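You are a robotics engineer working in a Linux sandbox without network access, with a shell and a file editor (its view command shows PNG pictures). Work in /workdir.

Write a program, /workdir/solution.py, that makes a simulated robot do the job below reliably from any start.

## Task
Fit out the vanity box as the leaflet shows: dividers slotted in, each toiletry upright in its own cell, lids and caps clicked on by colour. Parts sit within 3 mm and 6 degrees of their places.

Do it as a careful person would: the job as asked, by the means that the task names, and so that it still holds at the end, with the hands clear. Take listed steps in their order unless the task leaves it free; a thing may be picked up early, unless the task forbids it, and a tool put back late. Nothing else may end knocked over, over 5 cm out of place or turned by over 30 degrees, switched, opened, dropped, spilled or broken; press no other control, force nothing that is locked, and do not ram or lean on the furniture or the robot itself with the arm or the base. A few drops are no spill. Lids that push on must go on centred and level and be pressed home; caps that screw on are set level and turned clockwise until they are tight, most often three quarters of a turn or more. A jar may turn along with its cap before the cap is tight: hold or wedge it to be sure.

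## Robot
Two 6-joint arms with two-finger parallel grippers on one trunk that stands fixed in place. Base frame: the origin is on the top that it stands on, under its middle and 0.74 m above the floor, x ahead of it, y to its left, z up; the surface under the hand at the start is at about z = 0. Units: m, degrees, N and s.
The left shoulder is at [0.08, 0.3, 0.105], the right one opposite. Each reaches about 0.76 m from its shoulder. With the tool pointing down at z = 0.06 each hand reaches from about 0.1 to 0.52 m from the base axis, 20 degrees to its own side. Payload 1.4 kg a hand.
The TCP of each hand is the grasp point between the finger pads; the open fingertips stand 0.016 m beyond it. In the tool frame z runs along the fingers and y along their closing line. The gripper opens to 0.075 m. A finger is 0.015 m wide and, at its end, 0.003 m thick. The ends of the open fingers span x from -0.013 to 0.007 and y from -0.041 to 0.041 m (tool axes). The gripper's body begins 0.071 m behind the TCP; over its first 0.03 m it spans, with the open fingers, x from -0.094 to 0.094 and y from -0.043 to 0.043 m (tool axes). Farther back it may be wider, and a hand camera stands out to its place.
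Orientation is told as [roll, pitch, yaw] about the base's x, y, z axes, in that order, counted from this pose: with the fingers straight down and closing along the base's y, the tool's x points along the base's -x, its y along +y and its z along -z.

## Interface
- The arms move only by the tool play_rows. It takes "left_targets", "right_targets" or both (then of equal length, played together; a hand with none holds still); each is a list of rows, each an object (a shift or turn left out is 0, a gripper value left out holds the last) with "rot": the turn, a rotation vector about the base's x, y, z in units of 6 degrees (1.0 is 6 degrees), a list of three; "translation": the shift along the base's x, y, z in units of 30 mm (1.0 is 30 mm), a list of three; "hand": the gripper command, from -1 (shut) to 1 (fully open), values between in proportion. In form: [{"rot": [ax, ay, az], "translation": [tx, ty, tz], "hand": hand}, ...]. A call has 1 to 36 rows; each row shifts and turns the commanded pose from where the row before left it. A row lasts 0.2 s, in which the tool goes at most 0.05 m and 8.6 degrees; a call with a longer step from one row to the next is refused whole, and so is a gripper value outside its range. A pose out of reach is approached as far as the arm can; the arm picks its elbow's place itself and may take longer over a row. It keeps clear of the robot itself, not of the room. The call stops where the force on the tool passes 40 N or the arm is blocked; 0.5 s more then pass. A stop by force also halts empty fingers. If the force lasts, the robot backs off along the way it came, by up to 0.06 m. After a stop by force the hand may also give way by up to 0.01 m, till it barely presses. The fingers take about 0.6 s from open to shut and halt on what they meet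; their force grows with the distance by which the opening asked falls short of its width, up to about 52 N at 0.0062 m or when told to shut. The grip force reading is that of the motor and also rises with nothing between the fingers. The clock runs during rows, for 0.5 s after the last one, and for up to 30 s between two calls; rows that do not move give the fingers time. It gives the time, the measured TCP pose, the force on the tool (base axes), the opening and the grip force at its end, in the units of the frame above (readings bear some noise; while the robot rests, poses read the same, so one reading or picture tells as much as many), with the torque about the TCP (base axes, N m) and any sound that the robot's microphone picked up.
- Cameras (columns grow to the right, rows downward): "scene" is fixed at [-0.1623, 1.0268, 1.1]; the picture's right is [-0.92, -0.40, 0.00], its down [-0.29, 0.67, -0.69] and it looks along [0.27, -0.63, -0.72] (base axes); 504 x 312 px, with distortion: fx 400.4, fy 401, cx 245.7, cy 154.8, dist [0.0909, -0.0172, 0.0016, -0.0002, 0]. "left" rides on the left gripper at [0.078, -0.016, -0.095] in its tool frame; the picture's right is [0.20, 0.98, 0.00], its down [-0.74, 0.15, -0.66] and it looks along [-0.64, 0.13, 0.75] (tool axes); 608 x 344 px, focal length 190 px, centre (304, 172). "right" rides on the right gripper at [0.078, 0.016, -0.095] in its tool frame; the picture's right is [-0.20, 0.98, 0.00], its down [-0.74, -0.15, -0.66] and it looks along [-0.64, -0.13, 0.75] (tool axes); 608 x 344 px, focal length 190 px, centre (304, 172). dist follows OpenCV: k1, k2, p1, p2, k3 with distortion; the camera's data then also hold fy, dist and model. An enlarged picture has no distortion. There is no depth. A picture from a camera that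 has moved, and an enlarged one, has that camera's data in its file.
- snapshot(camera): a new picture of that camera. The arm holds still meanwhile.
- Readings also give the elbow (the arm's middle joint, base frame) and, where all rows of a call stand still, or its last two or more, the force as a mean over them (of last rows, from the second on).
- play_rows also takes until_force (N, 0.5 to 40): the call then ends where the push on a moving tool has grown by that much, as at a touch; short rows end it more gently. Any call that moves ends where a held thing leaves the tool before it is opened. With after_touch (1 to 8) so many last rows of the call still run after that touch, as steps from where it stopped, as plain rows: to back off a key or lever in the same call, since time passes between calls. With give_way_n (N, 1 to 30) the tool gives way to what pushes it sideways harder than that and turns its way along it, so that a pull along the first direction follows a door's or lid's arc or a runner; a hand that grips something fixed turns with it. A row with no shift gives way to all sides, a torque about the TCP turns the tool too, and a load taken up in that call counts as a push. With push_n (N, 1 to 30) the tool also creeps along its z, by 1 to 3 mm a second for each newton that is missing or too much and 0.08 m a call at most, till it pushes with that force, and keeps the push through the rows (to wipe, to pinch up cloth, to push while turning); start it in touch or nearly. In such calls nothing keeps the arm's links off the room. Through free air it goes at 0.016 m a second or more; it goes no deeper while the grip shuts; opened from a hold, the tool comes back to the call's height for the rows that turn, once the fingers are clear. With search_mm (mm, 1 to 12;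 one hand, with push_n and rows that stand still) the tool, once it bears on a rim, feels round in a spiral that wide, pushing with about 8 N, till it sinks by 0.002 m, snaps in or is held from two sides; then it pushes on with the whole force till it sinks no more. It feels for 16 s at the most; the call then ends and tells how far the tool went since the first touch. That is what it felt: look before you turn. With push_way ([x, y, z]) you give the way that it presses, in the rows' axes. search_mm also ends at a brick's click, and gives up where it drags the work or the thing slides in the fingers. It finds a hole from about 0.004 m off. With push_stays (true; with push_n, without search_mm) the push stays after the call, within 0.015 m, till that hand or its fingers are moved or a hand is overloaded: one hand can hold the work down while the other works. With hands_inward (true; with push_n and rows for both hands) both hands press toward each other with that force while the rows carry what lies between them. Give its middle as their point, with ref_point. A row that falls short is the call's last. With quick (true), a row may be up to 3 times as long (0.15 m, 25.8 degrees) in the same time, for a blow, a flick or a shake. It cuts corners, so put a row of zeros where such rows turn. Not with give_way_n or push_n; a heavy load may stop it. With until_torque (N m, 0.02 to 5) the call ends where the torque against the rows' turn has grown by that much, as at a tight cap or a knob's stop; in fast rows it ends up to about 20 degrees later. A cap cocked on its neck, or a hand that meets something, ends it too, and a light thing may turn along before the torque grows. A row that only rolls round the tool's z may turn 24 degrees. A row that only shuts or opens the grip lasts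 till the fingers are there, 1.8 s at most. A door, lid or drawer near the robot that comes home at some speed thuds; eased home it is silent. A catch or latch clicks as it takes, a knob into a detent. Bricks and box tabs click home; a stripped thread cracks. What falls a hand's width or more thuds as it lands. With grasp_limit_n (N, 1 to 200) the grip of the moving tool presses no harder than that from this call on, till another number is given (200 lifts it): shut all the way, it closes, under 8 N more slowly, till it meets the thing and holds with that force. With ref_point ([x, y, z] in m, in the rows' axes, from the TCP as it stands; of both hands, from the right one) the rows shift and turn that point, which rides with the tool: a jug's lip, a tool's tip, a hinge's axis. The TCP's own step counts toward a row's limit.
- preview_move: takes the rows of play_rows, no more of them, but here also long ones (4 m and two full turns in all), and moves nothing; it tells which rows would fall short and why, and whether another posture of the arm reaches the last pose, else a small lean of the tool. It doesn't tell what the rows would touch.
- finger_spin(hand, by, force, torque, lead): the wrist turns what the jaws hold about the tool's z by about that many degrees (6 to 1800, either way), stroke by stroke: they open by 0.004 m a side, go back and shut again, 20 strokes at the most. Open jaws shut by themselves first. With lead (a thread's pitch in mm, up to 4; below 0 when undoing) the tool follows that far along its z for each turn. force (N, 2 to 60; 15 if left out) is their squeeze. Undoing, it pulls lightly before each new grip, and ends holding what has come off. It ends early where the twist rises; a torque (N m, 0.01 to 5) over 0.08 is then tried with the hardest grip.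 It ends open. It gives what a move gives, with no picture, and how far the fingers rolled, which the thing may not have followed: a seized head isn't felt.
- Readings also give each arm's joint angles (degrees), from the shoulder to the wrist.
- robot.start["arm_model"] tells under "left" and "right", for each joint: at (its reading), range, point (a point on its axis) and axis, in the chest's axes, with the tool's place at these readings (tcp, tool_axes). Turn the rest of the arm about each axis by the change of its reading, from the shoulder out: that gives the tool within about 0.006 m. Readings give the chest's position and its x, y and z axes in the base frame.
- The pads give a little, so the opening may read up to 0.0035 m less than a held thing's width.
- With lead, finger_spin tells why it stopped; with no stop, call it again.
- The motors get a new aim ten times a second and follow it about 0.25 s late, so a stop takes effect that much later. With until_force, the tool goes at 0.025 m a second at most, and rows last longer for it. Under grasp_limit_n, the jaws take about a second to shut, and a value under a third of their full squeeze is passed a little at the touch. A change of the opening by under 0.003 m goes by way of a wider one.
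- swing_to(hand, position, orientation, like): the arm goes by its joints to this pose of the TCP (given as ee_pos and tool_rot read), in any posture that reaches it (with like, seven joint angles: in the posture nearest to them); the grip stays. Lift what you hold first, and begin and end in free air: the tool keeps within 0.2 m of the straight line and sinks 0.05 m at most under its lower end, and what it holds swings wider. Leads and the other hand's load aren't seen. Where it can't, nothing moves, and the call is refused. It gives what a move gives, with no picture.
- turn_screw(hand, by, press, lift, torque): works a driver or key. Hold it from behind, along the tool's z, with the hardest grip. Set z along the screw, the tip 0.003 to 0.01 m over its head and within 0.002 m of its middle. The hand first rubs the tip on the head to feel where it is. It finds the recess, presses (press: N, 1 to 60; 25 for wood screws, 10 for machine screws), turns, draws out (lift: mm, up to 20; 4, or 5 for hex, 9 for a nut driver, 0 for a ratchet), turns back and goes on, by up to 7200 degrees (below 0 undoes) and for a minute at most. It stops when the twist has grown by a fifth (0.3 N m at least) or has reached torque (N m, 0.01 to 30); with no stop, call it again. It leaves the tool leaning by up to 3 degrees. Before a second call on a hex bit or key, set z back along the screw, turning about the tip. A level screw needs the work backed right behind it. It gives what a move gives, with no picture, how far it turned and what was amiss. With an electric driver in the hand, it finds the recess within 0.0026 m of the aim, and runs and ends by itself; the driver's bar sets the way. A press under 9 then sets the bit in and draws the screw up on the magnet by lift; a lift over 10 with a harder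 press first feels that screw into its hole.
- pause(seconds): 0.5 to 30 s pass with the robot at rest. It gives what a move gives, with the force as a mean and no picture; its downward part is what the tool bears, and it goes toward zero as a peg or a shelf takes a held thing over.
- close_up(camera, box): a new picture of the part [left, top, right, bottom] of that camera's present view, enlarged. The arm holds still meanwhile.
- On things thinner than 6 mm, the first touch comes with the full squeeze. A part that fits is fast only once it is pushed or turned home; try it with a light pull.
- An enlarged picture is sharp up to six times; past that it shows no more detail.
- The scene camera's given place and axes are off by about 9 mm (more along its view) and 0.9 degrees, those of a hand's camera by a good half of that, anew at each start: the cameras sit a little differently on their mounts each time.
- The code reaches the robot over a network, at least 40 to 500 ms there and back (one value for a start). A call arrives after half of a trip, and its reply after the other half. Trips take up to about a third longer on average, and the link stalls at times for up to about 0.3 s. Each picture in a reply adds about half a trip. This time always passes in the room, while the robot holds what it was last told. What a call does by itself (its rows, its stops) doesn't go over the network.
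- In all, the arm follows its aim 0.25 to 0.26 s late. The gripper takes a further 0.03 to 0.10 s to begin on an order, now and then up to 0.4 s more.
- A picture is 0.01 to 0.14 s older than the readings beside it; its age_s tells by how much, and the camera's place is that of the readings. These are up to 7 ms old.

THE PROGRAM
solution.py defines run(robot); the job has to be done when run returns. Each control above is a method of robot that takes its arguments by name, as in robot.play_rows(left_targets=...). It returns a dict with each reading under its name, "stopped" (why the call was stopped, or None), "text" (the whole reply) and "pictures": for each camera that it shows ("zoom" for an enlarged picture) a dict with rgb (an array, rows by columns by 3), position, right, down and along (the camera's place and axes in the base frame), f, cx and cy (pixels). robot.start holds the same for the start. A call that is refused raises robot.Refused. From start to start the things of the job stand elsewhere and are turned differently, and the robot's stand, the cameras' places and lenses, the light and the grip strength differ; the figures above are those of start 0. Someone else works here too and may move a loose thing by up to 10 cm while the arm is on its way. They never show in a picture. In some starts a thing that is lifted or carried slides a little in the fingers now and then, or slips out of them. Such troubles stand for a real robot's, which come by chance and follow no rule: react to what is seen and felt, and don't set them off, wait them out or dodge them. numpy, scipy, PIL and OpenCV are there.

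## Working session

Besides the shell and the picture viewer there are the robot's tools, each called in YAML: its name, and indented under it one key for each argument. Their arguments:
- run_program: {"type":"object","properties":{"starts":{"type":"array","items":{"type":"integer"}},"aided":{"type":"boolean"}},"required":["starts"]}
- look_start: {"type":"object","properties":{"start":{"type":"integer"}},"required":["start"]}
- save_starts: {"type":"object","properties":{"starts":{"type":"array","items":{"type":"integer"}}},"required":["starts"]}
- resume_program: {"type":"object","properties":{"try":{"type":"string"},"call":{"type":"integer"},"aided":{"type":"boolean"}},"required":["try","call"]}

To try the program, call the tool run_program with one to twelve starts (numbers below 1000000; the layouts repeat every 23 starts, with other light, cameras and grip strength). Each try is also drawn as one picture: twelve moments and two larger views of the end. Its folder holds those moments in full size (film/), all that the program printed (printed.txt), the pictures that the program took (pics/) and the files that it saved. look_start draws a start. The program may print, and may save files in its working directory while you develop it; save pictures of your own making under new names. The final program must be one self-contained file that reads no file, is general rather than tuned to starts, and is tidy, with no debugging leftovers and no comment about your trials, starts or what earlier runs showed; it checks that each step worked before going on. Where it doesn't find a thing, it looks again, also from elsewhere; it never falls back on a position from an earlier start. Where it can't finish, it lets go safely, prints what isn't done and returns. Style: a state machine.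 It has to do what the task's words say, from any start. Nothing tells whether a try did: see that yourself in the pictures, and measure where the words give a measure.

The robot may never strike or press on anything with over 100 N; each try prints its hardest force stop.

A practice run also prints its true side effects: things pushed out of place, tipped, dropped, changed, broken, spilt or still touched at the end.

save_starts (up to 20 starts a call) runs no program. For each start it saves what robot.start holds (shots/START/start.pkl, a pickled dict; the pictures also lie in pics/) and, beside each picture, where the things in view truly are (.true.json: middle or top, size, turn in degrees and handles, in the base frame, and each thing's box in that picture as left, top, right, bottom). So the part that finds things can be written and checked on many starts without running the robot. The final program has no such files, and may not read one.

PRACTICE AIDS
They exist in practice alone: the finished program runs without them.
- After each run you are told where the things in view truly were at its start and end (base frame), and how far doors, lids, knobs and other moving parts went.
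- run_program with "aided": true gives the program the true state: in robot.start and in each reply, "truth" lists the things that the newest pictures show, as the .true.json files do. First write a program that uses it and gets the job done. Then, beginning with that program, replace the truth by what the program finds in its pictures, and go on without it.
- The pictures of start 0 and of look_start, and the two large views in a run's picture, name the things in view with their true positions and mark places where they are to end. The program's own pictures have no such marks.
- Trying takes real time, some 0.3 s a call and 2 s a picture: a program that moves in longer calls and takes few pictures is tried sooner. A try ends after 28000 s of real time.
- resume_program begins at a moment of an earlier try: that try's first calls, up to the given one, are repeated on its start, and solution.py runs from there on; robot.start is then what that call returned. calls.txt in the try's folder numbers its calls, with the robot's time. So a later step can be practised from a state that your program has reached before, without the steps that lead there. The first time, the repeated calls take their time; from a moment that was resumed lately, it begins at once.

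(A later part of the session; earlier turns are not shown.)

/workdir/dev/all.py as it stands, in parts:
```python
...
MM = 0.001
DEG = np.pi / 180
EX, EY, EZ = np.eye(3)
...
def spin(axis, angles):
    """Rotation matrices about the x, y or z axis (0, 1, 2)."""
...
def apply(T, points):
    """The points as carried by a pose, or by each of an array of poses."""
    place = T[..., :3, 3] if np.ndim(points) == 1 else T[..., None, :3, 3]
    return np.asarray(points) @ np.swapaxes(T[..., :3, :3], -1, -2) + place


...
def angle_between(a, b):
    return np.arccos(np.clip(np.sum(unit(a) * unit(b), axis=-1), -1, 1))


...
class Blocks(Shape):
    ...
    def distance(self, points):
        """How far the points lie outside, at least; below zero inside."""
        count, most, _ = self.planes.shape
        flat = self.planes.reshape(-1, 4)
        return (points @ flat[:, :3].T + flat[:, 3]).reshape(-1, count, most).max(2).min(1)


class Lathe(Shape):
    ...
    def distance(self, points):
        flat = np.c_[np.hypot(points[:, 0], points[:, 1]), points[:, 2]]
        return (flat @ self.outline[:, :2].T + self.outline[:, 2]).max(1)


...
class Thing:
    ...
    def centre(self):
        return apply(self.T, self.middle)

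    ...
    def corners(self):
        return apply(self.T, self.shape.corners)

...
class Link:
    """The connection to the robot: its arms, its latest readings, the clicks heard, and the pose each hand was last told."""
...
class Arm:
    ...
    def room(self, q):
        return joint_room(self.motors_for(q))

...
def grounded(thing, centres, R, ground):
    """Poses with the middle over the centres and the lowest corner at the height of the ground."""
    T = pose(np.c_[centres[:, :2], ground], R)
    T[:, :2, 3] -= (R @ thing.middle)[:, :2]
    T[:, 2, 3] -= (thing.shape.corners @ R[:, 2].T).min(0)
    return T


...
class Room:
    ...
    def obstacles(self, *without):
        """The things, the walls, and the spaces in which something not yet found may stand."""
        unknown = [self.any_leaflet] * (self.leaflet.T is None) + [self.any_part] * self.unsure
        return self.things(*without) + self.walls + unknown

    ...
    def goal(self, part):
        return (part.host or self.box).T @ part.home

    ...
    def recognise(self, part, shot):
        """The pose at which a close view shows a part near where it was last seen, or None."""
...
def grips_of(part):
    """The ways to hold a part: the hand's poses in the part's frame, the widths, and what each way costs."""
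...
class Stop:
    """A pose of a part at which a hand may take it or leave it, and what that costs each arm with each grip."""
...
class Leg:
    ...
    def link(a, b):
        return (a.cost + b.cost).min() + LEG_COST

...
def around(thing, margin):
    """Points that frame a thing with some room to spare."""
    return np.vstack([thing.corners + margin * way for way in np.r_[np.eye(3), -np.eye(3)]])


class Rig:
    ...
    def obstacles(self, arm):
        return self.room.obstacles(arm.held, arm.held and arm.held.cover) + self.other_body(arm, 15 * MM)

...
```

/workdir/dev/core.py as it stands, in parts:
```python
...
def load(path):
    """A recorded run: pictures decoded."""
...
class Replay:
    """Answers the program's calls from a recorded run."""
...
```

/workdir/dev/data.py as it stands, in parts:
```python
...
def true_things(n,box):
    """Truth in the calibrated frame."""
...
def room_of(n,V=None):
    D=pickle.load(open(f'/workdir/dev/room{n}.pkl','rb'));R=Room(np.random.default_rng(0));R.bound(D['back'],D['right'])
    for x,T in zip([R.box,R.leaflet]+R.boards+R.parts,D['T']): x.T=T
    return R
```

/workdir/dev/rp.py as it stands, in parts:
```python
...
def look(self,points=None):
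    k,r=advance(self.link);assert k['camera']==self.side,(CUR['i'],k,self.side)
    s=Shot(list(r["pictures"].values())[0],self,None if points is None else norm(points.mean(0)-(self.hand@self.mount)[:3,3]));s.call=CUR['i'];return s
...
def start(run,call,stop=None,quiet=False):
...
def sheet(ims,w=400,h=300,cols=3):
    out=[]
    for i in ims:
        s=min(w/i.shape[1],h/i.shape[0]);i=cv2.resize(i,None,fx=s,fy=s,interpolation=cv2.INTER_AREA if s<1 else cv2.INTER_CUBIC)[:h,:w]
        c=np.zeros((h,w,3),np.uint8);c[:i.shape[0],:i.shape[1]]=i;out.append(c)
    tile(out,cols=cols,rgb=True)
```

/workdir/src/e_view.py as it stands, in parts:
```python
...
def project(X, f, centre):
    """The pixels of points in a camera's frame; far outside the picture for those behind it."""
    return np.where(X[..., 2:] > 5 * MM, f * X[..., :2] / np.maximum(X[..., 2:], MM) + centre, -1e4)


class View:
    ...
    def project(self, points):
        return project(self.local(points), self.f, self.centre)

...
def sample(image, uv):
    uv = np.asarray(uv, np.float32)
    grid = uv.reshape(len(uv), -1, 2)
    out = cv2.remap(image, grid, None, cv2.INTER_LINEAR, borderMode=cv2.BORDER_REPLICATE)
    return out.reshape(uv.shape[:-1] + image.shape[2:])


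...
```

```bash
cd /workdir && tail -qn1 runs/023_start*/printed.txt; cat dev/p1.py; cat dev/data.py | head -40; python3 - <<'E'
import pickle
L=pickle.load(open('/workdir/runs/023_start20/log.pkl','rb'))['log']
print(repr(L[506][2]['heard']))
import collections
for s in (1,14,20):
    L=pickle.load(open(f'/workdir/runs/023_start{s}/log.pkl','rb'))['log']
    c=collections.defaultdict(list)
    for n,k,r,t in L: c[n].append(t)
    print(s,{n:(len(v),round(sum(v))) for n,v in c.items()}, [r['t'] for n,k,r,t in L if isinstance(r,dict) and 't' in r][-1])
E
df -h /workdir | tail -1; du -sh runs
```

```text
calls 1291 pics 300 real 3138 cpu 506 MB 403
calls 955 pics 209 real 2590 cpu 290 MB 410
calls 1312 pics 337 real 2791 cpu 269 MB 397
calls 1356 pics 352 real 3303 cpu 642 MB 2213
from data import *
import time
for n in map(int,sys.argv[1:]):
    D=load(f'/workdir/runs/{"014" if n in (0,1,2,3,4,5,6,7,8,10,11) else "015"}_start{n}');link=Link(Replay(D));arms=link.arms
    for a,e in zip(arms,D['notes'][-1]['errors']): a.errors=e
    R=room_of(n);b,P,M=true_things(n,R.box.T);R.box.T=b.T;R.unsure=False;t=time.time()
    for p,q in zip(R.parts[4:],P[4:]):
        if q.T is not None:
            p.T=q.T;z=p.corners[:,2].min();p.T=shifted(p.T,EZ*((0.008 if z>0.004 else 0)-z))
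    out=[]
    for p in R.parts:
        nm=p.name.split();nm=nm[0][:4]+nm[-1][0];s=''
        if p.T is None: p.T=R.goal(p);continue
        try:
            for k in range(4):
                leg=plan_leg(p,R,arms);lean=-np.arctan2(-(leg.grip[:3,2]@(np.cross(leg.grip[:3,1],EZ))),-leg.grip[2,2])/DEG
                s+=f'{leg.arm.side[0].upper()}{lean:.0f}'+(f'({leg.note[0]:.0f})' if k==0 else '');p.T=leg.end
                if abs(p.T[2,2]+0.309)<.01: p.T=p.T@pose(R=rot(p.T[:3,:3].T@unit(np.cross(p.T[:3,2],EZ))*18*DEG));R.ground(p)
                if leg.final: break
            if k or leg.note[0]>9.5: out.append(nm+':'+s)
        except Trouble as e:
            out.append(nm+':FAIL'+s)
        p.T=R.goal(p)
    print(n,f'{time.time()-t:.0f}s',' '.join(out),flush=True)
from core import *
def survey(n):
    D=load(f'/workdir/runs/{"014" if n in (0,1,2,3,4,5,6,7,8,10,11) else "015"}_start{n}')
    link=Link(Replay(D));arms={a.side:a for a in link.arms};end=D['notes'][-1];V=[]
    for a,e,w in zip(arms.values(),end['errors'],end['white']): a.errors,a.white=e,w
    for k in D['notes'][:-1]:
        v=Shot(list(D['log'][k['call']][2]['pictures'].values())[0],arms[k['side']]);v.stance={arms[s]:x for s,x in k['stance'].items()};v.place();V.append(v)
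    return V,end['box'],arms
def true_things(n,box):
    """Truth in the calibrated frame."""
    from mock import truth_pose
    T=truth(n);P=leaflet_parts();b=Thing('vanity box',box_shape());b.T=truth_pose(next(t for t in T if t['name']=='vanity box'),b)
    flip=abs(wrap(heading(box[:,0])-heading(b.T[:,0])))>np.pi/2
    M=box@pose(R=rot(EZ*np.pi*flip))@inv(b.T);b.T=M@b.T
    for t in T:
        p=next((p for p in P if p.name==t['name'] and p.T is None),None)
        if p: p.T=M@truth_pose(t,p)
    return b,P,M
def room_of(n,V=None):
    D=pickle.load(open(f'/workdir/dev/room{n}.pkl','rb'));R=Room(np.random.default_rng(0));R.bound(D['back'],D['right'])
    for x,T in zip([R.box,R.leaflet]+R.boards+R.parts,D['T']): x.T=T
    return R
'snap'
1 {'swing_to': (2, 3), 'preview_move': (316, 274), 'play_rows': (673, 2027), 'snapshot': (42, 49), 'close_up': (258, 257)} 1852.1
14 {'swing_to': (2, 3), 'preview_move': (249, 407), 'play_rows': (495, 1584), 'snapshot': (48, 66), 'close_up': (161, 219)} 1584.7
20 {'swing_to': (2, 2), 'preview_move': (306, 287), 'play_rows': (667, 1817), 'snapshot': (43, 55), 'close_up': (294, 342)} 1877.5
/dev/vda        252G  3.6G   78G   5% /
2.0G	runs
```

```bash
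cd /workdir && for x in "1 203 268" "1 282 345" "20 155 217"; do set -- $x; echo "### $1"; awk -v a=$2 -v b=$3 '{ if (match($0,/^\[[0-9]+\]/)) n=substr($0,2,RLENGTH-2)+0; if (n>=a && n<=b) print }' runs/023_start$1/say.txt | grep -v drift | grep -E "held|line up|lowered|TROUBLE|register" | cut -c1-120; done
```

```text
### 1
[205] register 0.82/4070 [2.1 0.4 0.9 0.1 0.1 0.1]
[206] register 0.76/3450 [-0.8  0.3 -0.2 -0.1  0.1 -0.4]
[206] held ['0.81/1495'] [-1.3  0.  -1.7  0.4 -0.2  0.2]
[214] line up 41 [-0.6  0.5 -0.3 -0.3 -0.7  0. ]
[215] register 0.82/4247 [-0.2  0.4 -0.3 -0.   0.  -0.1]
[216] register 0.76/3028 [ 0.  -0.6 -0.2  0.2  0.2 -0.2]
[216] held ['0.80/1358'] [-0.  -0.  -0.3  0.   0.  -0.1]
[222] line up 40 [-0.1 -0.1 -0.5 -0.6 -0.9 -0.1]
[226] register 0.75/3063 [ 0.2 -0.9  0.1  0.1  0.2 -0.3]
[226] held ['0.89/692'] [ 1.7 -0.  -1.5 -0.3  5.9  0.3]
[226] lowered 26 [17.6 36.7] [-0.9  1.  25.9  0.2  0.1 -0.1]
[226] TROUBLE it sticks in its slots
[236] register 0.80/4018 [ 0.2 -1.1  0.2  0.1  0.1  0.1]
[237] register 0.72/2346 [-2.6  0.7  2.3 -0.1 -0.1 -0.5]
[237] held ['0.82/1148'] [ 0.1  0.1  0.4  0.3  0.1 -0.3]
[245] line up 41 [-0.8 -0.4  1.6 -0.1 -0.8 -0.4]
[246] register 0.77/3689 [-0.2  0.2 -0.1 -0.  -0.  -0.1]
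[247] register 0.70/2028 [-1.9 -0.3  1.8  0.   0.  -0.4]
[247] held ['0.80/1152'] [-0.2 -0.2  0.   0.1 -0.1  0.1]
[250] line up 40 [ 0.4 -0.1 -1.2 -1.3  0.1  0. ]
[252] register 0.71/1974 [-1.7 -0.6  1.5  0.2  0.  -0.4]
[252] held ['0.79/615'] [-0.4  0.2 -0.3 -0.4  0.1  0.1]
[252] lowered 26 [26.4 27.5] [-0.9 -0.6 26.6 -0.1 -0.   0.2]
[255] register 0.72/1759 [-2.2 -0.3  0.8  0.4  0.  -0.5]
[255] held ['0.82/588'] [ 0.4  0.  -0.3 -0.3  0.1  0. ]
[255] lowered 12 [10.6 12.3] [ 0.6  0.1 10.9  0.3  0.1 -0.1]
[259] register 0.74/1785 [-2.   0.9  1.6  0.2 -0.1 -0.4]
[259] held ['0.76/552'] [-0.8  0.1 -0.5 -0.3 -0.3  0.1]
[259] lowered -2 [0.4 0.8] [-0.5  1.1 -0.7 -0.  -0.  -0.1]
[265] register 0.75/4053 [-0.5 -0.4 -0.1  0.  -0.  -0.2]
[267] register 0.77/1955 [-1.   1.4  1.5  0.2 -0.  -0.3]
### 1
[286] register 0.76/5323 [ 1.3 -0.2  0.3  0.1  0.   0.2]
[287] register 0.81/3601 [-3.1  1.8  1.8 -0.  -0.2 -0.7]
[287] held ['0.78/1842'] [ 0.7  0.1 -3.9  0.3  0.1  0.1]
[293] line up 41 [-0.1 -0.2  0.5 -0.3 -0.8  0.1]
[294] register 0.76/4802 [-0.3  0.1 -0.7  0.1  0.   0. ]
[295] register 0.78/3512 [-2.6  1.2  2.1  0.1 -0.2 -0.6]
[295] held ['0.76/1725'] [-0.  -0.  -0.2  0.1  0.1 -0.1]
[301] line up 40 [ 0.6  0.7 -0.2 -1.   0.   0.2]
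[305] register 0.80/3677 [-2.9  1.5  2.2  0.  -0.2 -0.7]
[305] held ['0.86/963'] [-1.1  0.1 -0.3 -0.2 -3.4  0.2]
[305] lowered 26 [35.8 24.8] [ 1.2 -0.5 29.8 -0.5 -0.4  0. ]
[305] TROUBLE it sticks in its slots
[314] register 0.76/5673 [-1.5  0.6  0.7 -0.2 -0.2 -0.4]
[315] register 0.77/3695 [ 0.1  1.2  1.4  0.1 -0.1 -0.2]
[315] held ['0.78/1752'] [-0.5 -0.   1.4  0.2 -0.  -0.1]
[323] line up 41 [ 0.1 -0.2  2.1 -1.1 -0.4  0. ]
[324] register 0.76/5158 [-0.1  0.2 -0.5 -0.   0.  -0. ]
[325] register 0.77/3440 [ 0.8  0.3  1.2  0.3 -0.1 -0.1]
[325] held ['0.78/1596'] [ 0.1 -0.1 -0.2  0.1  0.   0. ]
[326] line up 40 [-0.1  0.3  1.2 -1.2 -0.2 -0. ]
[329] register 0.80/3559 [ 0.2  0.5  1.5  0.2 -0.1 -0.2]
[329] held ['0.91/808'] [-1.1  0.3 -0.8 -0.4  0.1 -0.1]
[329] lowered 26 [23.5 25.6] [-0.6 -0.6 23.6 -0.1  0.3  0.1]
[332] register 0.80/3381 [-0.1  0.7  1.6  0.1 -0.2 -0.2]
[332] held ['0.90/735'] [ 0.   0.   0.2 -0.1 -0.1 -0. ]
[332] lowered 12 [10.7 12.4] [-0.7 -0.3 10.9  0.   0.3 -0.2]
[336] register 0.80/3626 [-0.   0.7  1.6  0.1 -0.1 -0.2]
[336] held ['0.59/640'] [-2.1 -0.1 -0.2  0.  -0.   0.1]
[336] lowered -2 [-0.4  0.3] [-0.3  0.2 -1.1 -0.  -0.   0. ]
[342] register 0.73/4774 [-0.2 -1.2 -0.2  0.1  0.   0.1]
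[344] register 0.82/3737 [-0.4  2.   2.1  0.  -0.3 -0.3]
### 20
[161] register 0.70/4523 [0.1 1.1 0.7 0.  0.  0.2]
[162] register 0.83/2021 [ 0.2  3.7  5.3 -0.5  0.5 -0.5]
[162] held ['0.84/1723'] [ 1.8 -0.1 -3.1  0.1 -1.   0.1]
[170] line up 41 [ 0.7 -0.5  1.3 -0.3 -1.2  0.1]
[171] register 0.73/4397 [-0.3  0.  -0.5 -0.1  0.  -0.1]
[172] register 0.93/1658 [ 1.1  2.3  4.3 -0.2  0.3 -0.3]
[172] held ['0.86/1594'] [-0.2  0.   0.2  0.   0.  -0. ]
[175] line up 40 [ 0.5  0.2 -0.2 -0.2 -1.5 -0. ]
[179] register 0.93/1833 [ 1.8  0.6  3.2  0.2  0.3 -0.1]
[179] held ['0.89/732'] [-2.3  0.  -0.  -0.2 -4.   0.1]
[179] lowered 26 [36.8 21.5] [ 1.7 -1.8 29.2 -0.5 -0.7 -0.2]
[179] TROUBLE it sticks in its slots
[188] register 0.69/4416 [ 0.7 -0.5 -0.2 -0.3 -0.1 -0. ]
[189] register 0.81/1755 [ 0.9  2.3  3.5  0.   0.6 -0.4]
[189] held ['0.79/1549'] [ 0.1 -0.   0.1  0.2 -1.  -0.1]
[193] line up 41 [-0.1 -0.3  0.9  0.1 -0.6 -0.2]
[194] register 0.68/4375 [-0.7  0.5 -0.3  0.2  0.1  0.1]
[195] register 0.82/1673 [ 0.8  2.3  4.9 -0.4  0.4 -0.5]
[195] held ['0.86/1568'] [ 0.1 -0.  -0.1  0.  -0.2  0. ]
[198] line up 40 [ 0.2 -0.5 -0.4 -0.2 -1.6 -0. ]
[202] register 0.80/1858 [ 1.7  1.2  3.4 -0.   0.5 -0.2]
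[202] held ['0.87/730'] [ 1.   0.1  0.1 -0.2  2.7  0.1]
[202] lowered 26 [19.6 29.7] [ 0.7 -0.  24.6  0.3  0.2  0.1]
[205] register 0.82/1524 [ 1.4  1.4  3.9 -0.1  0.4 -0.2]
[205] held ['0.78/672'] [ 0.2  0.  -0.3 -0.  -0.2 -0.1]
[205] lowered 12 [ 4.9 11.1] [-0.6 -0.2  7.7 -0.7  0.  -0.1]
[208] register 0.78/1524 [ 1.6  1.4  3.9 -0.1  0.6 -0.4]
[208] held ['0.71/655'] [-0.5  0.  -0.7  0.  -2.4  0. ]
[208] lowered -2 [0.7 0.2] [-0.6 -0.5 -0.4 -0.3  0.3  0. ]
[214] register 0.70/4046 [-0.1 -0.5 -0.5 -0.2 -0.3 -0.3]
[216] register 0.81/2016 [ 2.5  1.3  3.7  0.2  0.7 -0. ]
```

```bash
cd /workdir/dev && (python3 p1.py 0 1 2 3 4 5 6 7 8 9 10 11 > o1.txt 2>&1 & python3 p1.py 12 13 14 15 16 17 18 19 20 21 22 > o2.txt 2>&1; wait); cat o1.txt o2.txt | cut -c1-220
```

```text
0 26s coldp:L55(10)
1 34s 
2 45s roseb:L110(17)L-35
3 31s 
4 23s 
5 113s hairb:L125(16)R-35 cottt:R110(17)L-35 hennc:R110(17)R45 balmp:R-45(13)R8
6 22s 
7 43s cottt:R-45(13)L16 coldp:R0(10)L25 balmp:L55(10)
8 28s 
9 49s roseb:L110(16)R-35
10 38s hennc:R45(11)L8 facel:FAIL
11 45s coldp:R0(10)L8 facep:R125(19)L-35 facel:FAIL
12 89s rosec:R145(17)L-45 balmp:R16(10)L0
13 30s balml:FAIL
14 33s roseb:L45(11)R8
15 26s 
16 25s 
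17 59s hairb:L125(16)R-35 facep:R25(10)L8
18 62s talct:L90(16)R-35 rosec:R90(17)L-45 balmp:R25(10)L0
19 32s 
20 29s 
21 21s 
22 28s 
```

```bash
cd /workdir/dev && cat > p4.py <<'E'
from data import *
for n,name in ((13,'balm lid'),(10,'face clay lid'),(11,'face clay lid')):
    D=load(f'/workdir/runs/{"014" if n in (0,1,2,3,4,5,6,7,8,10,11) else "015"}_start{n}');link=Link(Replay(D));arms=link.arms
    for a,e in zip(arms,D['notes'][-1]['errors']): a.errors=e
    R=room_of(n);b,P,M=true_things(n,R.box.T);R.box.T=b.T;R.unsure=False
    for p,q in zip(R.parts,P):
        if p.name==name: part=p; print(n,name,p.T[:3,3],'tilt',angle_between(p.T[:3,2],EZ)/DEG,'truth',None if q.T is None else (q.T[:3,3],angle_between(q.T[:3,2],EZ)/DEG), 'low',p.corners[:,2].min()); break
        p.T=R.goal(p)
    g=grips_of(part); st=Stop(part,part.T,R,arms,g); en=Stop(part,R.goal(part),R,arms,g)
    print(' start',st.cost.min(1),'end',en.cost.min(1))
    print(' boards',[b.T[:3,3] for b in R.boards], R.right, [(t.name,round(t.distance(part.centre[None])[0]*1e3)) for t in R.obstacles(part) if t.distance(part.centre[None])[0]<0.08])
    for tilt in (0,10,20):
      for way in ((0,) if not tilt else (0,90,180,270)):
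        T=grounded(part,part.centre[None],(spin(2,way*DEG)@spin(0,tilt*DEG))[None],np.array([0.0]))[0]
        print('  ',tilt,way,Stop(part,T,R,arms,g).cost.min(1))
E
python3 p4.py; cd ..; ls shots/10 shots/10/pics
```

```text
13 balm lid [ 0.154 -0.317  0.002] tilt 10.762317134458065 truth None low -0.0017426768506406988
 start [inf inf] end [1.822 1.775]
 boards [array([ 0.339,  0.238, -0.   ]), array([ 0.333, -0.367,  0.   ])] -0.6769794387125998 [('stand', 52), ('stand', 54), ('board', 20)]
   0 0 [4.998 2.221]
   10 0 [4.726 2.085]
   10 90 [4.957 2.283]
   10 180 [4.943 2.167]
   10 270 [5.348 3.297]
   20 0 [4.62  1.939]
   20 90 [5.828 2.325]
   20 180 [4.027 2.336]
   20 270 [5.112   inf]
10 face clay lid [ 0.161 -0.345  0.013] tilt 179.87871140744696 truth None low 0.00020121774954857778
 start [  inf 4.762] end [1.947 3.366]
 boards [array([ 0.363,  0.481, -0.   ]), array([ 0.348, -0.176,  0.   ])] -0.49202284460290235 [('stand', 68), ('stand', 63), ('board', 39)]
   0 0 [6.058 2.142]
   10 0 [7.143 2.068]
   10 90 [  inf 2.116]
   10 180 [4.976 1.971]
   10 270 [inf inf]
   20 0 [4.913 2.346]
   20 90 [ inf 2.09]
   20 180 [4.737 2.049]
   20 270 [inf inf]
11 face clay lid [ 0.459 -0.004  0.009] tilt 141.2874394119535 truth None low -0.013862631320479149
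 start [inf inf] end [1.754 2.407]
 boards [array([0.332, 0.347, 0.   ]), array([ 0.347, -0.266,  0.   ])] -0.5829326597036696 [('vanity box', -4), ('leaflet', 50), ('long divider', 27), ('short divider', 58), ('rose water bottle', 10), ('hair oil bottle', 71), ('rose water cap', 79), ('cotton bud tub', 43), ('sandal soap carton', 67)]
   0 0 [inf inf]
   10 0 [inf inf]
   10 90 [inf inf]
   10 180 [inf inf]
   10 270 [inf inf]
   20 0 [inf inf]
   20 90 [inf inf]
   20 180 [inf inf]
   20 270 [inf inf]
shots/10:
pics
start.pkl

shots/10/pics:
000_left.json
000_left.png
000_left.true.json
000_right.json
000_right.png
000_right.true.json
000_scene.json
000_scene.png
000_scene.true.json
```

```bash
cd /workdir/dev && cat v2.py; grep -n -E "tub right final|carton (right|left) final|recognise" ../runs/023_start1/say.txt | sed -n 1,200p | grep -A1 -E "tub|carton" | cut -c1-200; grep -n -E "tub (right|left) final|carton (right|left) final|recognise" ../runs/023_start20/say.txt | grep -A1 -E "tub|carton" | cut -c1-200
```

```text
from rp import *
D=load(sys.argv[1]);off=D.get('offset',0)
sheet([np.uint8(255*(list(D['log'][int(c)-1-off][2]['pictures'].values())[0]['rgb']/255)**.75) for c in sys.argv[2:]],540,306,2)
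614:[775] cotton bud tub right final [4.3 0.9 1.2] lean 16 [-3.  0. 59.]
617:[780] recognise ['0.19/965/-0.15/t13', '0.72/655/0.35/t89', '0.18/878/0.17/t59', '0.22/945/0.08/t5']
--
641:[803] cotton bud tub right final [6.1 2.1 1.2] lean -35 [ 6.  0. 64.]
643:[806] recognise ['0.24/1377/0.03/t80', '0.13/1235/0.19/t88', '0.17/910/0.18/t89', '0.22/645/0.12/t8', '0.25/638/-0.03/t175']
--
671:[836] cotton bud tub right final [6.1 2.1 1.2] lean -35 [ 6.  0. 64.]
673:[840] recognise ['0.57/1171/0.07/t92', '0.13/415/0.25/t86', '0.09/882/0.19/t80', '0.09/745/-0.19/t172']
--
710:[889] sandal soap carton right final [5.6 1.1 1.9] lean 25 [-0. -5. 63.]
712:[892] recognise ['0.89/818/0.67/t14', '0.51/778/0.64/t36', '0.60/755/0.60/t8', '0.61/760/0.60/t8', '0.45/930/0.57/t86', '0.30/712/0.26/t95']
744:[932] henna carton right final [4.3 0.7 1.5] lean 8 [-0. -2. 67.]
747:[937] recognise ['0.07/652/-0.44/t10', '0.26/580/0.55/t85', '0.65/895/0.61/t1', '0.61/470/0.52/t92', '0.08/912/0.43/t67', '0.13/510/0.48/t95']
749:[937] henna carton right final [4.4 0.7 1.5] lean 8 [-0. -2. 67.]
751:[940] recognise ['0.61/845/0.57/t0', '0.17/558/0.54/t64', '0.60/842/0.57/t0', '0.16/705/0.51/t88', '0.21/798/0.44/t87', '0.18/728/0.26/t84']
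551:[704] cotton bud tub left final [3.9 0.7 1.1] lean 0 [ 0.  0. 59.]
553:[707] recognise ['0.81/1112/0.38/t1', '0.25/1158/0.45/t89', '0.23/1048/0.57/t35', '0.81/1115/0.47/t1', '0.57/1448/0.43/t178']
585:[744] sandal soap carton right final [5.9 0.8 1.5] lean 35 [-6.  0. 55.]
588:[749] recognise ['0.98/860/0.67/t1', '0.83/625/0.58/t1', '0.34/805/0.54/t4', '0.31/555/0.57/t91', '0.58/672/0.62/t9', '0.33/902/0.74/t83']
620:[791] sandal soap carton left final [5.1 1.5 1.5] lean 8 [-0. -2. 64.]
623:[796] recognise ['0.47/780/0.37/t20']
625:[796] sandal soap carton left final [4.8 1.1 1.5] lean 8 [-0. -2. 57.]
627:[799] recognise ['0.28/960/0.19/t27']
637:[814] sandal soap carton left final [5.1 1.6 1.5] lean 8 [-0. -2. 64.]
640:[819] recognise ['0.34/778/0.44/t12', '0.37/552/0.44/t91', '0.68/675/0.32/t3']
642:[819] sandal soap carton left final [4.9 1.2 1.5] lean 8 [-0. -2. 64.]
644:[822] recognise ['0.42/715/0.43/t22']
646:[822] sandal soap carton left final [4.8 1.1 1.5] lean 8 [-0. -2. 64.]
648:[825] recognise ['0.41/692/0.31/t26']
680:[866] henna carton left final [4.4 0.7 1.3] lean 16 [-0. -3. 67.]
683:[871] recognise ['0.37/582/0.26/t23', '0.68/1042/0.66/t90', '0.51/1092/0.37/t86', '0.37/792/0.40/t1', '0.46/1018/0.28/t87', '0.40/968/0.37/t33']
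685:[871] henna carton left final [10.6  3.4  1.3] lean -55 [ 0.  9. 78.]
687:[874] recognise ['0.66/852/0.29/t89', '0.66/848/0.15/t91', '0.46/958/0.27/t98', '0.35/840/0.34/t90', '0.45/870/0.14/t107', '0.25/1048/0.13/t1']
```

```bash
cd /workdir/dev && cat rp.py r1.py; rm -f a.png; python3 v2.py 023_start1 780 806 840 892 937 940
```

```text
"""Replays the pictures of a recorded run from a checkpoint; motions are skipped. FITS collects every fit."""
from core import *
import core
class R: log=[]
FITS=[];CUR=dict(i=0,D=None)
class End(BaseException): pass
def advance(link,to_picture=True):
    D=CUR['D'];off=D.get('offset',0)
    while True:
        if CUR['i']-off>=len(D['log']) or CUR['i']>=CUR['stop']: raise End
        n,k,r,_=D['log'][CUR['i']-off]
        if n in('snapshot','close_up') and not to_picture: break
        CUR['i']+=1
        if isinstance(r,str) or n=='preview_move': continue
        link.reading.update(r)
        if n in('snapshot','close_up'): break
    for a in link.arms:
        if a.held: a.held.T=a.hand@a.hold
    return k,r
def look(self,points=None):
    k,r=advance(self.link);assert k['camera']==self.side,(CUR['i'],k,self.side)
    s=Shot(list(r["pictures"].values())[0],self,None if points is None else norm(points.mean(0)-(self.hand@self.mount)[:3,3]));s.call=CUR['i'];return s
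def moved(arm):
    try: advance(arm.link,False)
    except End: pass
Arm.look=look
for n in('send','draw','settle','follow','glide','press','relax','open_to','play'): setattr(Arm,n,lambda s,*a,**k:moved(s))
Rig.go=lambda s,arm,*a,**k:moved(arm)
Rig.hover=lambda s,arm,*a,**k:moved(arm)
Rig.descend=lambda s,arm,*a,**k:moved(arm) or 0
Rig.withdraw=lambda s,arm,*a,**k:moved(arm)
Rig.viewpoint=lambda s,arm,*a,**k:(arm.posture,0)
_init=Fit.__init__
def init(s,views,world,free,marks=(),stages=((1,7),(0,5),(0,2.5))):
    s.before={m:m.T for m in free};_init(s,views,world,free,marks,stages)
    s.after={m:m.T for m in list(free)+list(views)+list(world)};s.call=CUR['i'];s.free,s.marks,s.stages=free,marks,stages;FITS.append(s)
Fit.__init__=init
_cache={}
def start(run,call,stop=None,quiet=False):
    if run not in _cache: _cache[run]=load(run)
    D=CUR['D']=_cache[run];CUR['i']=call
    later=sorted(c for c in D['states'] if c>call);CUR['stop']=stop or (later[0] if later else 10**9)
    core.REC=R;core.checkpoint=lambda j,s:None;core.say=(lambda *a:None) if quiet else lambda *a:print(f"[{CUR['i']}]",*a)
    class Rob:
        class Refused(Exception): pass
    FITS.clear()
    return restore(Rob(),pickle.loads(D['states'][call]))
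def step(state):
    try: return state()
    except End: pass
    except Trouble as e: core.say('TROUBLE',e)
def show(fit,view,crop=None,scale=2,gamma=0.7):
    """Expected edge points after the fit: green where matched, red where not."""
    for m,T in fit.after.items(): m.T=T
    im=cv2.resize(np.uint8(255*(view.rgb/255)**gamma),None,fx=scale,fy=scale,interpolation=cv2.INTER_CUBIC);allu=[]
    for t in fit.things:
        P,uv,ac,pa,_=expected_edges(view,t,view.hiders+fit.world)
        if not len(uv): continue
        off,mer=seen_edges(view,uv,ac,pa,3);good=(mer*(np.abs(off)<1.1)).max(1)/0.3
        for u,g in zip(uv,np.minimum(good,1)): cv2.circle(im,tuple(np.int32(np.round(((u+0.5)*scale-0.5)*16))),16,(int(255*(1-g)),int(255*g),0),-1,cv2.LINE_AA,4)
        allu+=list(uv)
    if crop and allu:
        lo=np.maximum(np.min(allu,0)-crop,0)*scale;hi=(np.max(allu,0)+crop)*scale;im=im[int(lo[1]):int(hi[1]),int(lo[0]):int(hi[0])]
    return im
def sheet(ims,w=400,h=300,cols=3):
    out=[]
    for i in ims:
        s=min(w/i.shape[1],h/i.shape[0]);i=cv2.resize(i,None,fx=s,fy=s,interpolation=cv2.INTER_AREA if s<1 else cv2.INTER_CUBIC)[:h,:w]
        c=np.zeros((h,w,3),np.uint8);c[:i.shape[0],:i.shape[1]]=i;out.append(c)
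    tile(out,cols=cols,rgb=True)
from rp import *
# r1.py RUN/CALL[:k,k] ... : fits of states that move a part
ims=[]
for a in sys.argv[1:]:
    run,a=a.split('/');c,*ks=a.replace(':',',').split(',');job,state=start(run,int(c));step(state)
    F=[f for f in FITS if not f.marks]
    ims+=[show(F[k],v,12,3) for k in (map(int,ks) if ks else range(len(F))) for v in F[k].views]
sheet(ims,420,330)
```

View /workdir/dev/a.png

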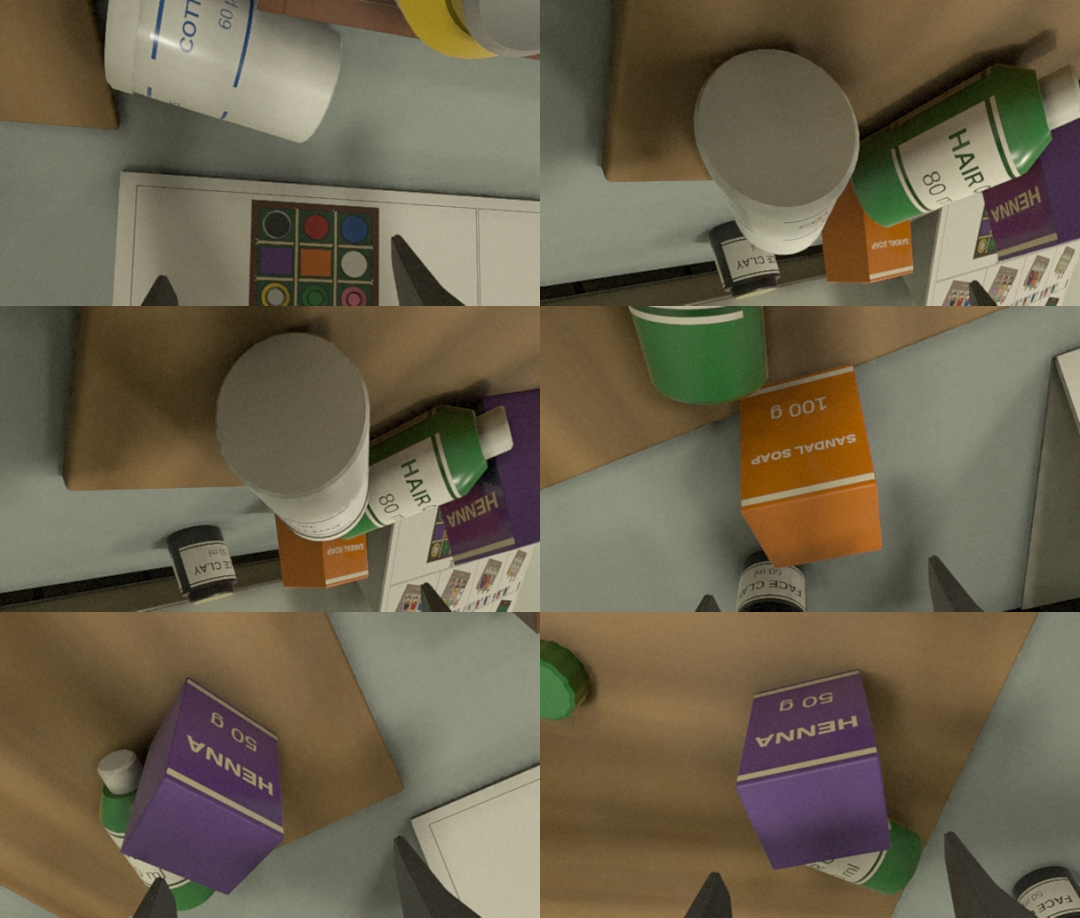

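```bash
cd /workdir/dev && cat > q2.py <<'E'
from rp import *
ims=[]
def fitted(run,call):
    job,state=start(run,call,quiet=True);part=job.part;arm=job.leg.arm if job.leg else None
    D=CUR['D'];i=call
    while D['log'][i][0] not in('close_up','snapshot'): i+=1
    arm=[a for a in job.arms if a.side==D['log'][i][1]['camera']][0]
    shot=arm.look(around(part,12*MM));T=job.room.recognise(part,shot)
    return job,part,shot,T
def unwrap(shot,part,T,px=4):
    H=part.size[2]/MM;zs=np.arange(H,0,-1/px)
    if part.round:
        a=np.arange(0,2*np.pi,1/px/22);P=np.stack([22*np.cos(a)[None]+0*zs[:,None],22*np.sin(a)[None]+0*zs[:,None],zs[:,None]+0*a],-1);N=P*[1,1,0]
    else:
        Ps=[];Ns=[]
        for k in range(4):
            w,d=((25,21.5),(21.5,25))[k%2];u=np.arange(-w,w,1/px);R=spin(2,k*np.pi/2)
            p=np.stack([u[None]+0*zs[:,None],-d+0*u[None]+0*zs[:,None],zs[:,None]+0*u],-1);Ps.append(p@R.T);Ns.append(0*p+R@-EY)
        P=np.concatenate(Ps,1);N=np.concatenate(Ns,1)
    W=apply(T,P.reshape(-1,3)*MM).reshape(P.shape);vis=np.sum((N@T[:3,:3].T)*(shot.eye-W),-1)>0
    return np.uint8(255*(sample(shot.soft,shot.project(W))/255)**.7*vis[...,None])
if __name__=='__main__':
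  for run,call in (('023_start1',889),('023_start1',932),('023_start20',744),('023_start20',704),('023_start14',880),('023_start14',795)):
    job,part,shot,T=fitted(run,call);ims.append(unwrap(shot,part,T))
  sheet(ims,560,240,2)
E
rm -f a.png; python3 q2.py
```

```text
Traceback (most recent call last):
  File "/workdir/dev/q2.py", line 24, in <module>
    job,part,shot,T=fitted(run,call);ims.append(unwrap(shot,part,T))
                    ~~~~~~^^^^^^^^^^
  File "/workdir/dev/q2.py", line 4, in fitted
    job,state=start(run,call,quiet=True);part=job.part;arm=job.leg.arm if job.leg else None
              ~~~~~^^^^^^^^^^^^^^^^^^^^^
  File "/workdir/dev/rp.py", line 47, in start
    return restore(Rob(),pickle.loads(D['states'][call]))
                                      ~~~~~~~~~~~^^^^^^
KeyError: 889
```

View /workdir/dev/a.png

```text
The path /workdir/dev/a.png does not exist. Please provide a valid path.
```

```bash
cd /workdir/dev && sed -i "s/('023_start1',889)/('023_start1',883)/" q2.py && rm -f a.png; sed -i 's/    while D\[.log.\]\[i\]\[0\] not in/    i+=6*(call==883);CUR["i"]=i\n    while D["log"][i][0] not in/' q2.py; grep -n "== approach" ../runs/023_start1/say.txt | sed -n 14,22p; python3 q2.py
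```

```text
613:[775] == approach t=962
640:[803] == approach t=1018
649:[815] == approach t=1039
670:[836] == approach t=1083
704:[883] == approach t=1136
743:[932] == approach t=1193
782:[981] == approach t=1242
822:[1031] == approach t=1307
857:[1078] == approach t=1375
```

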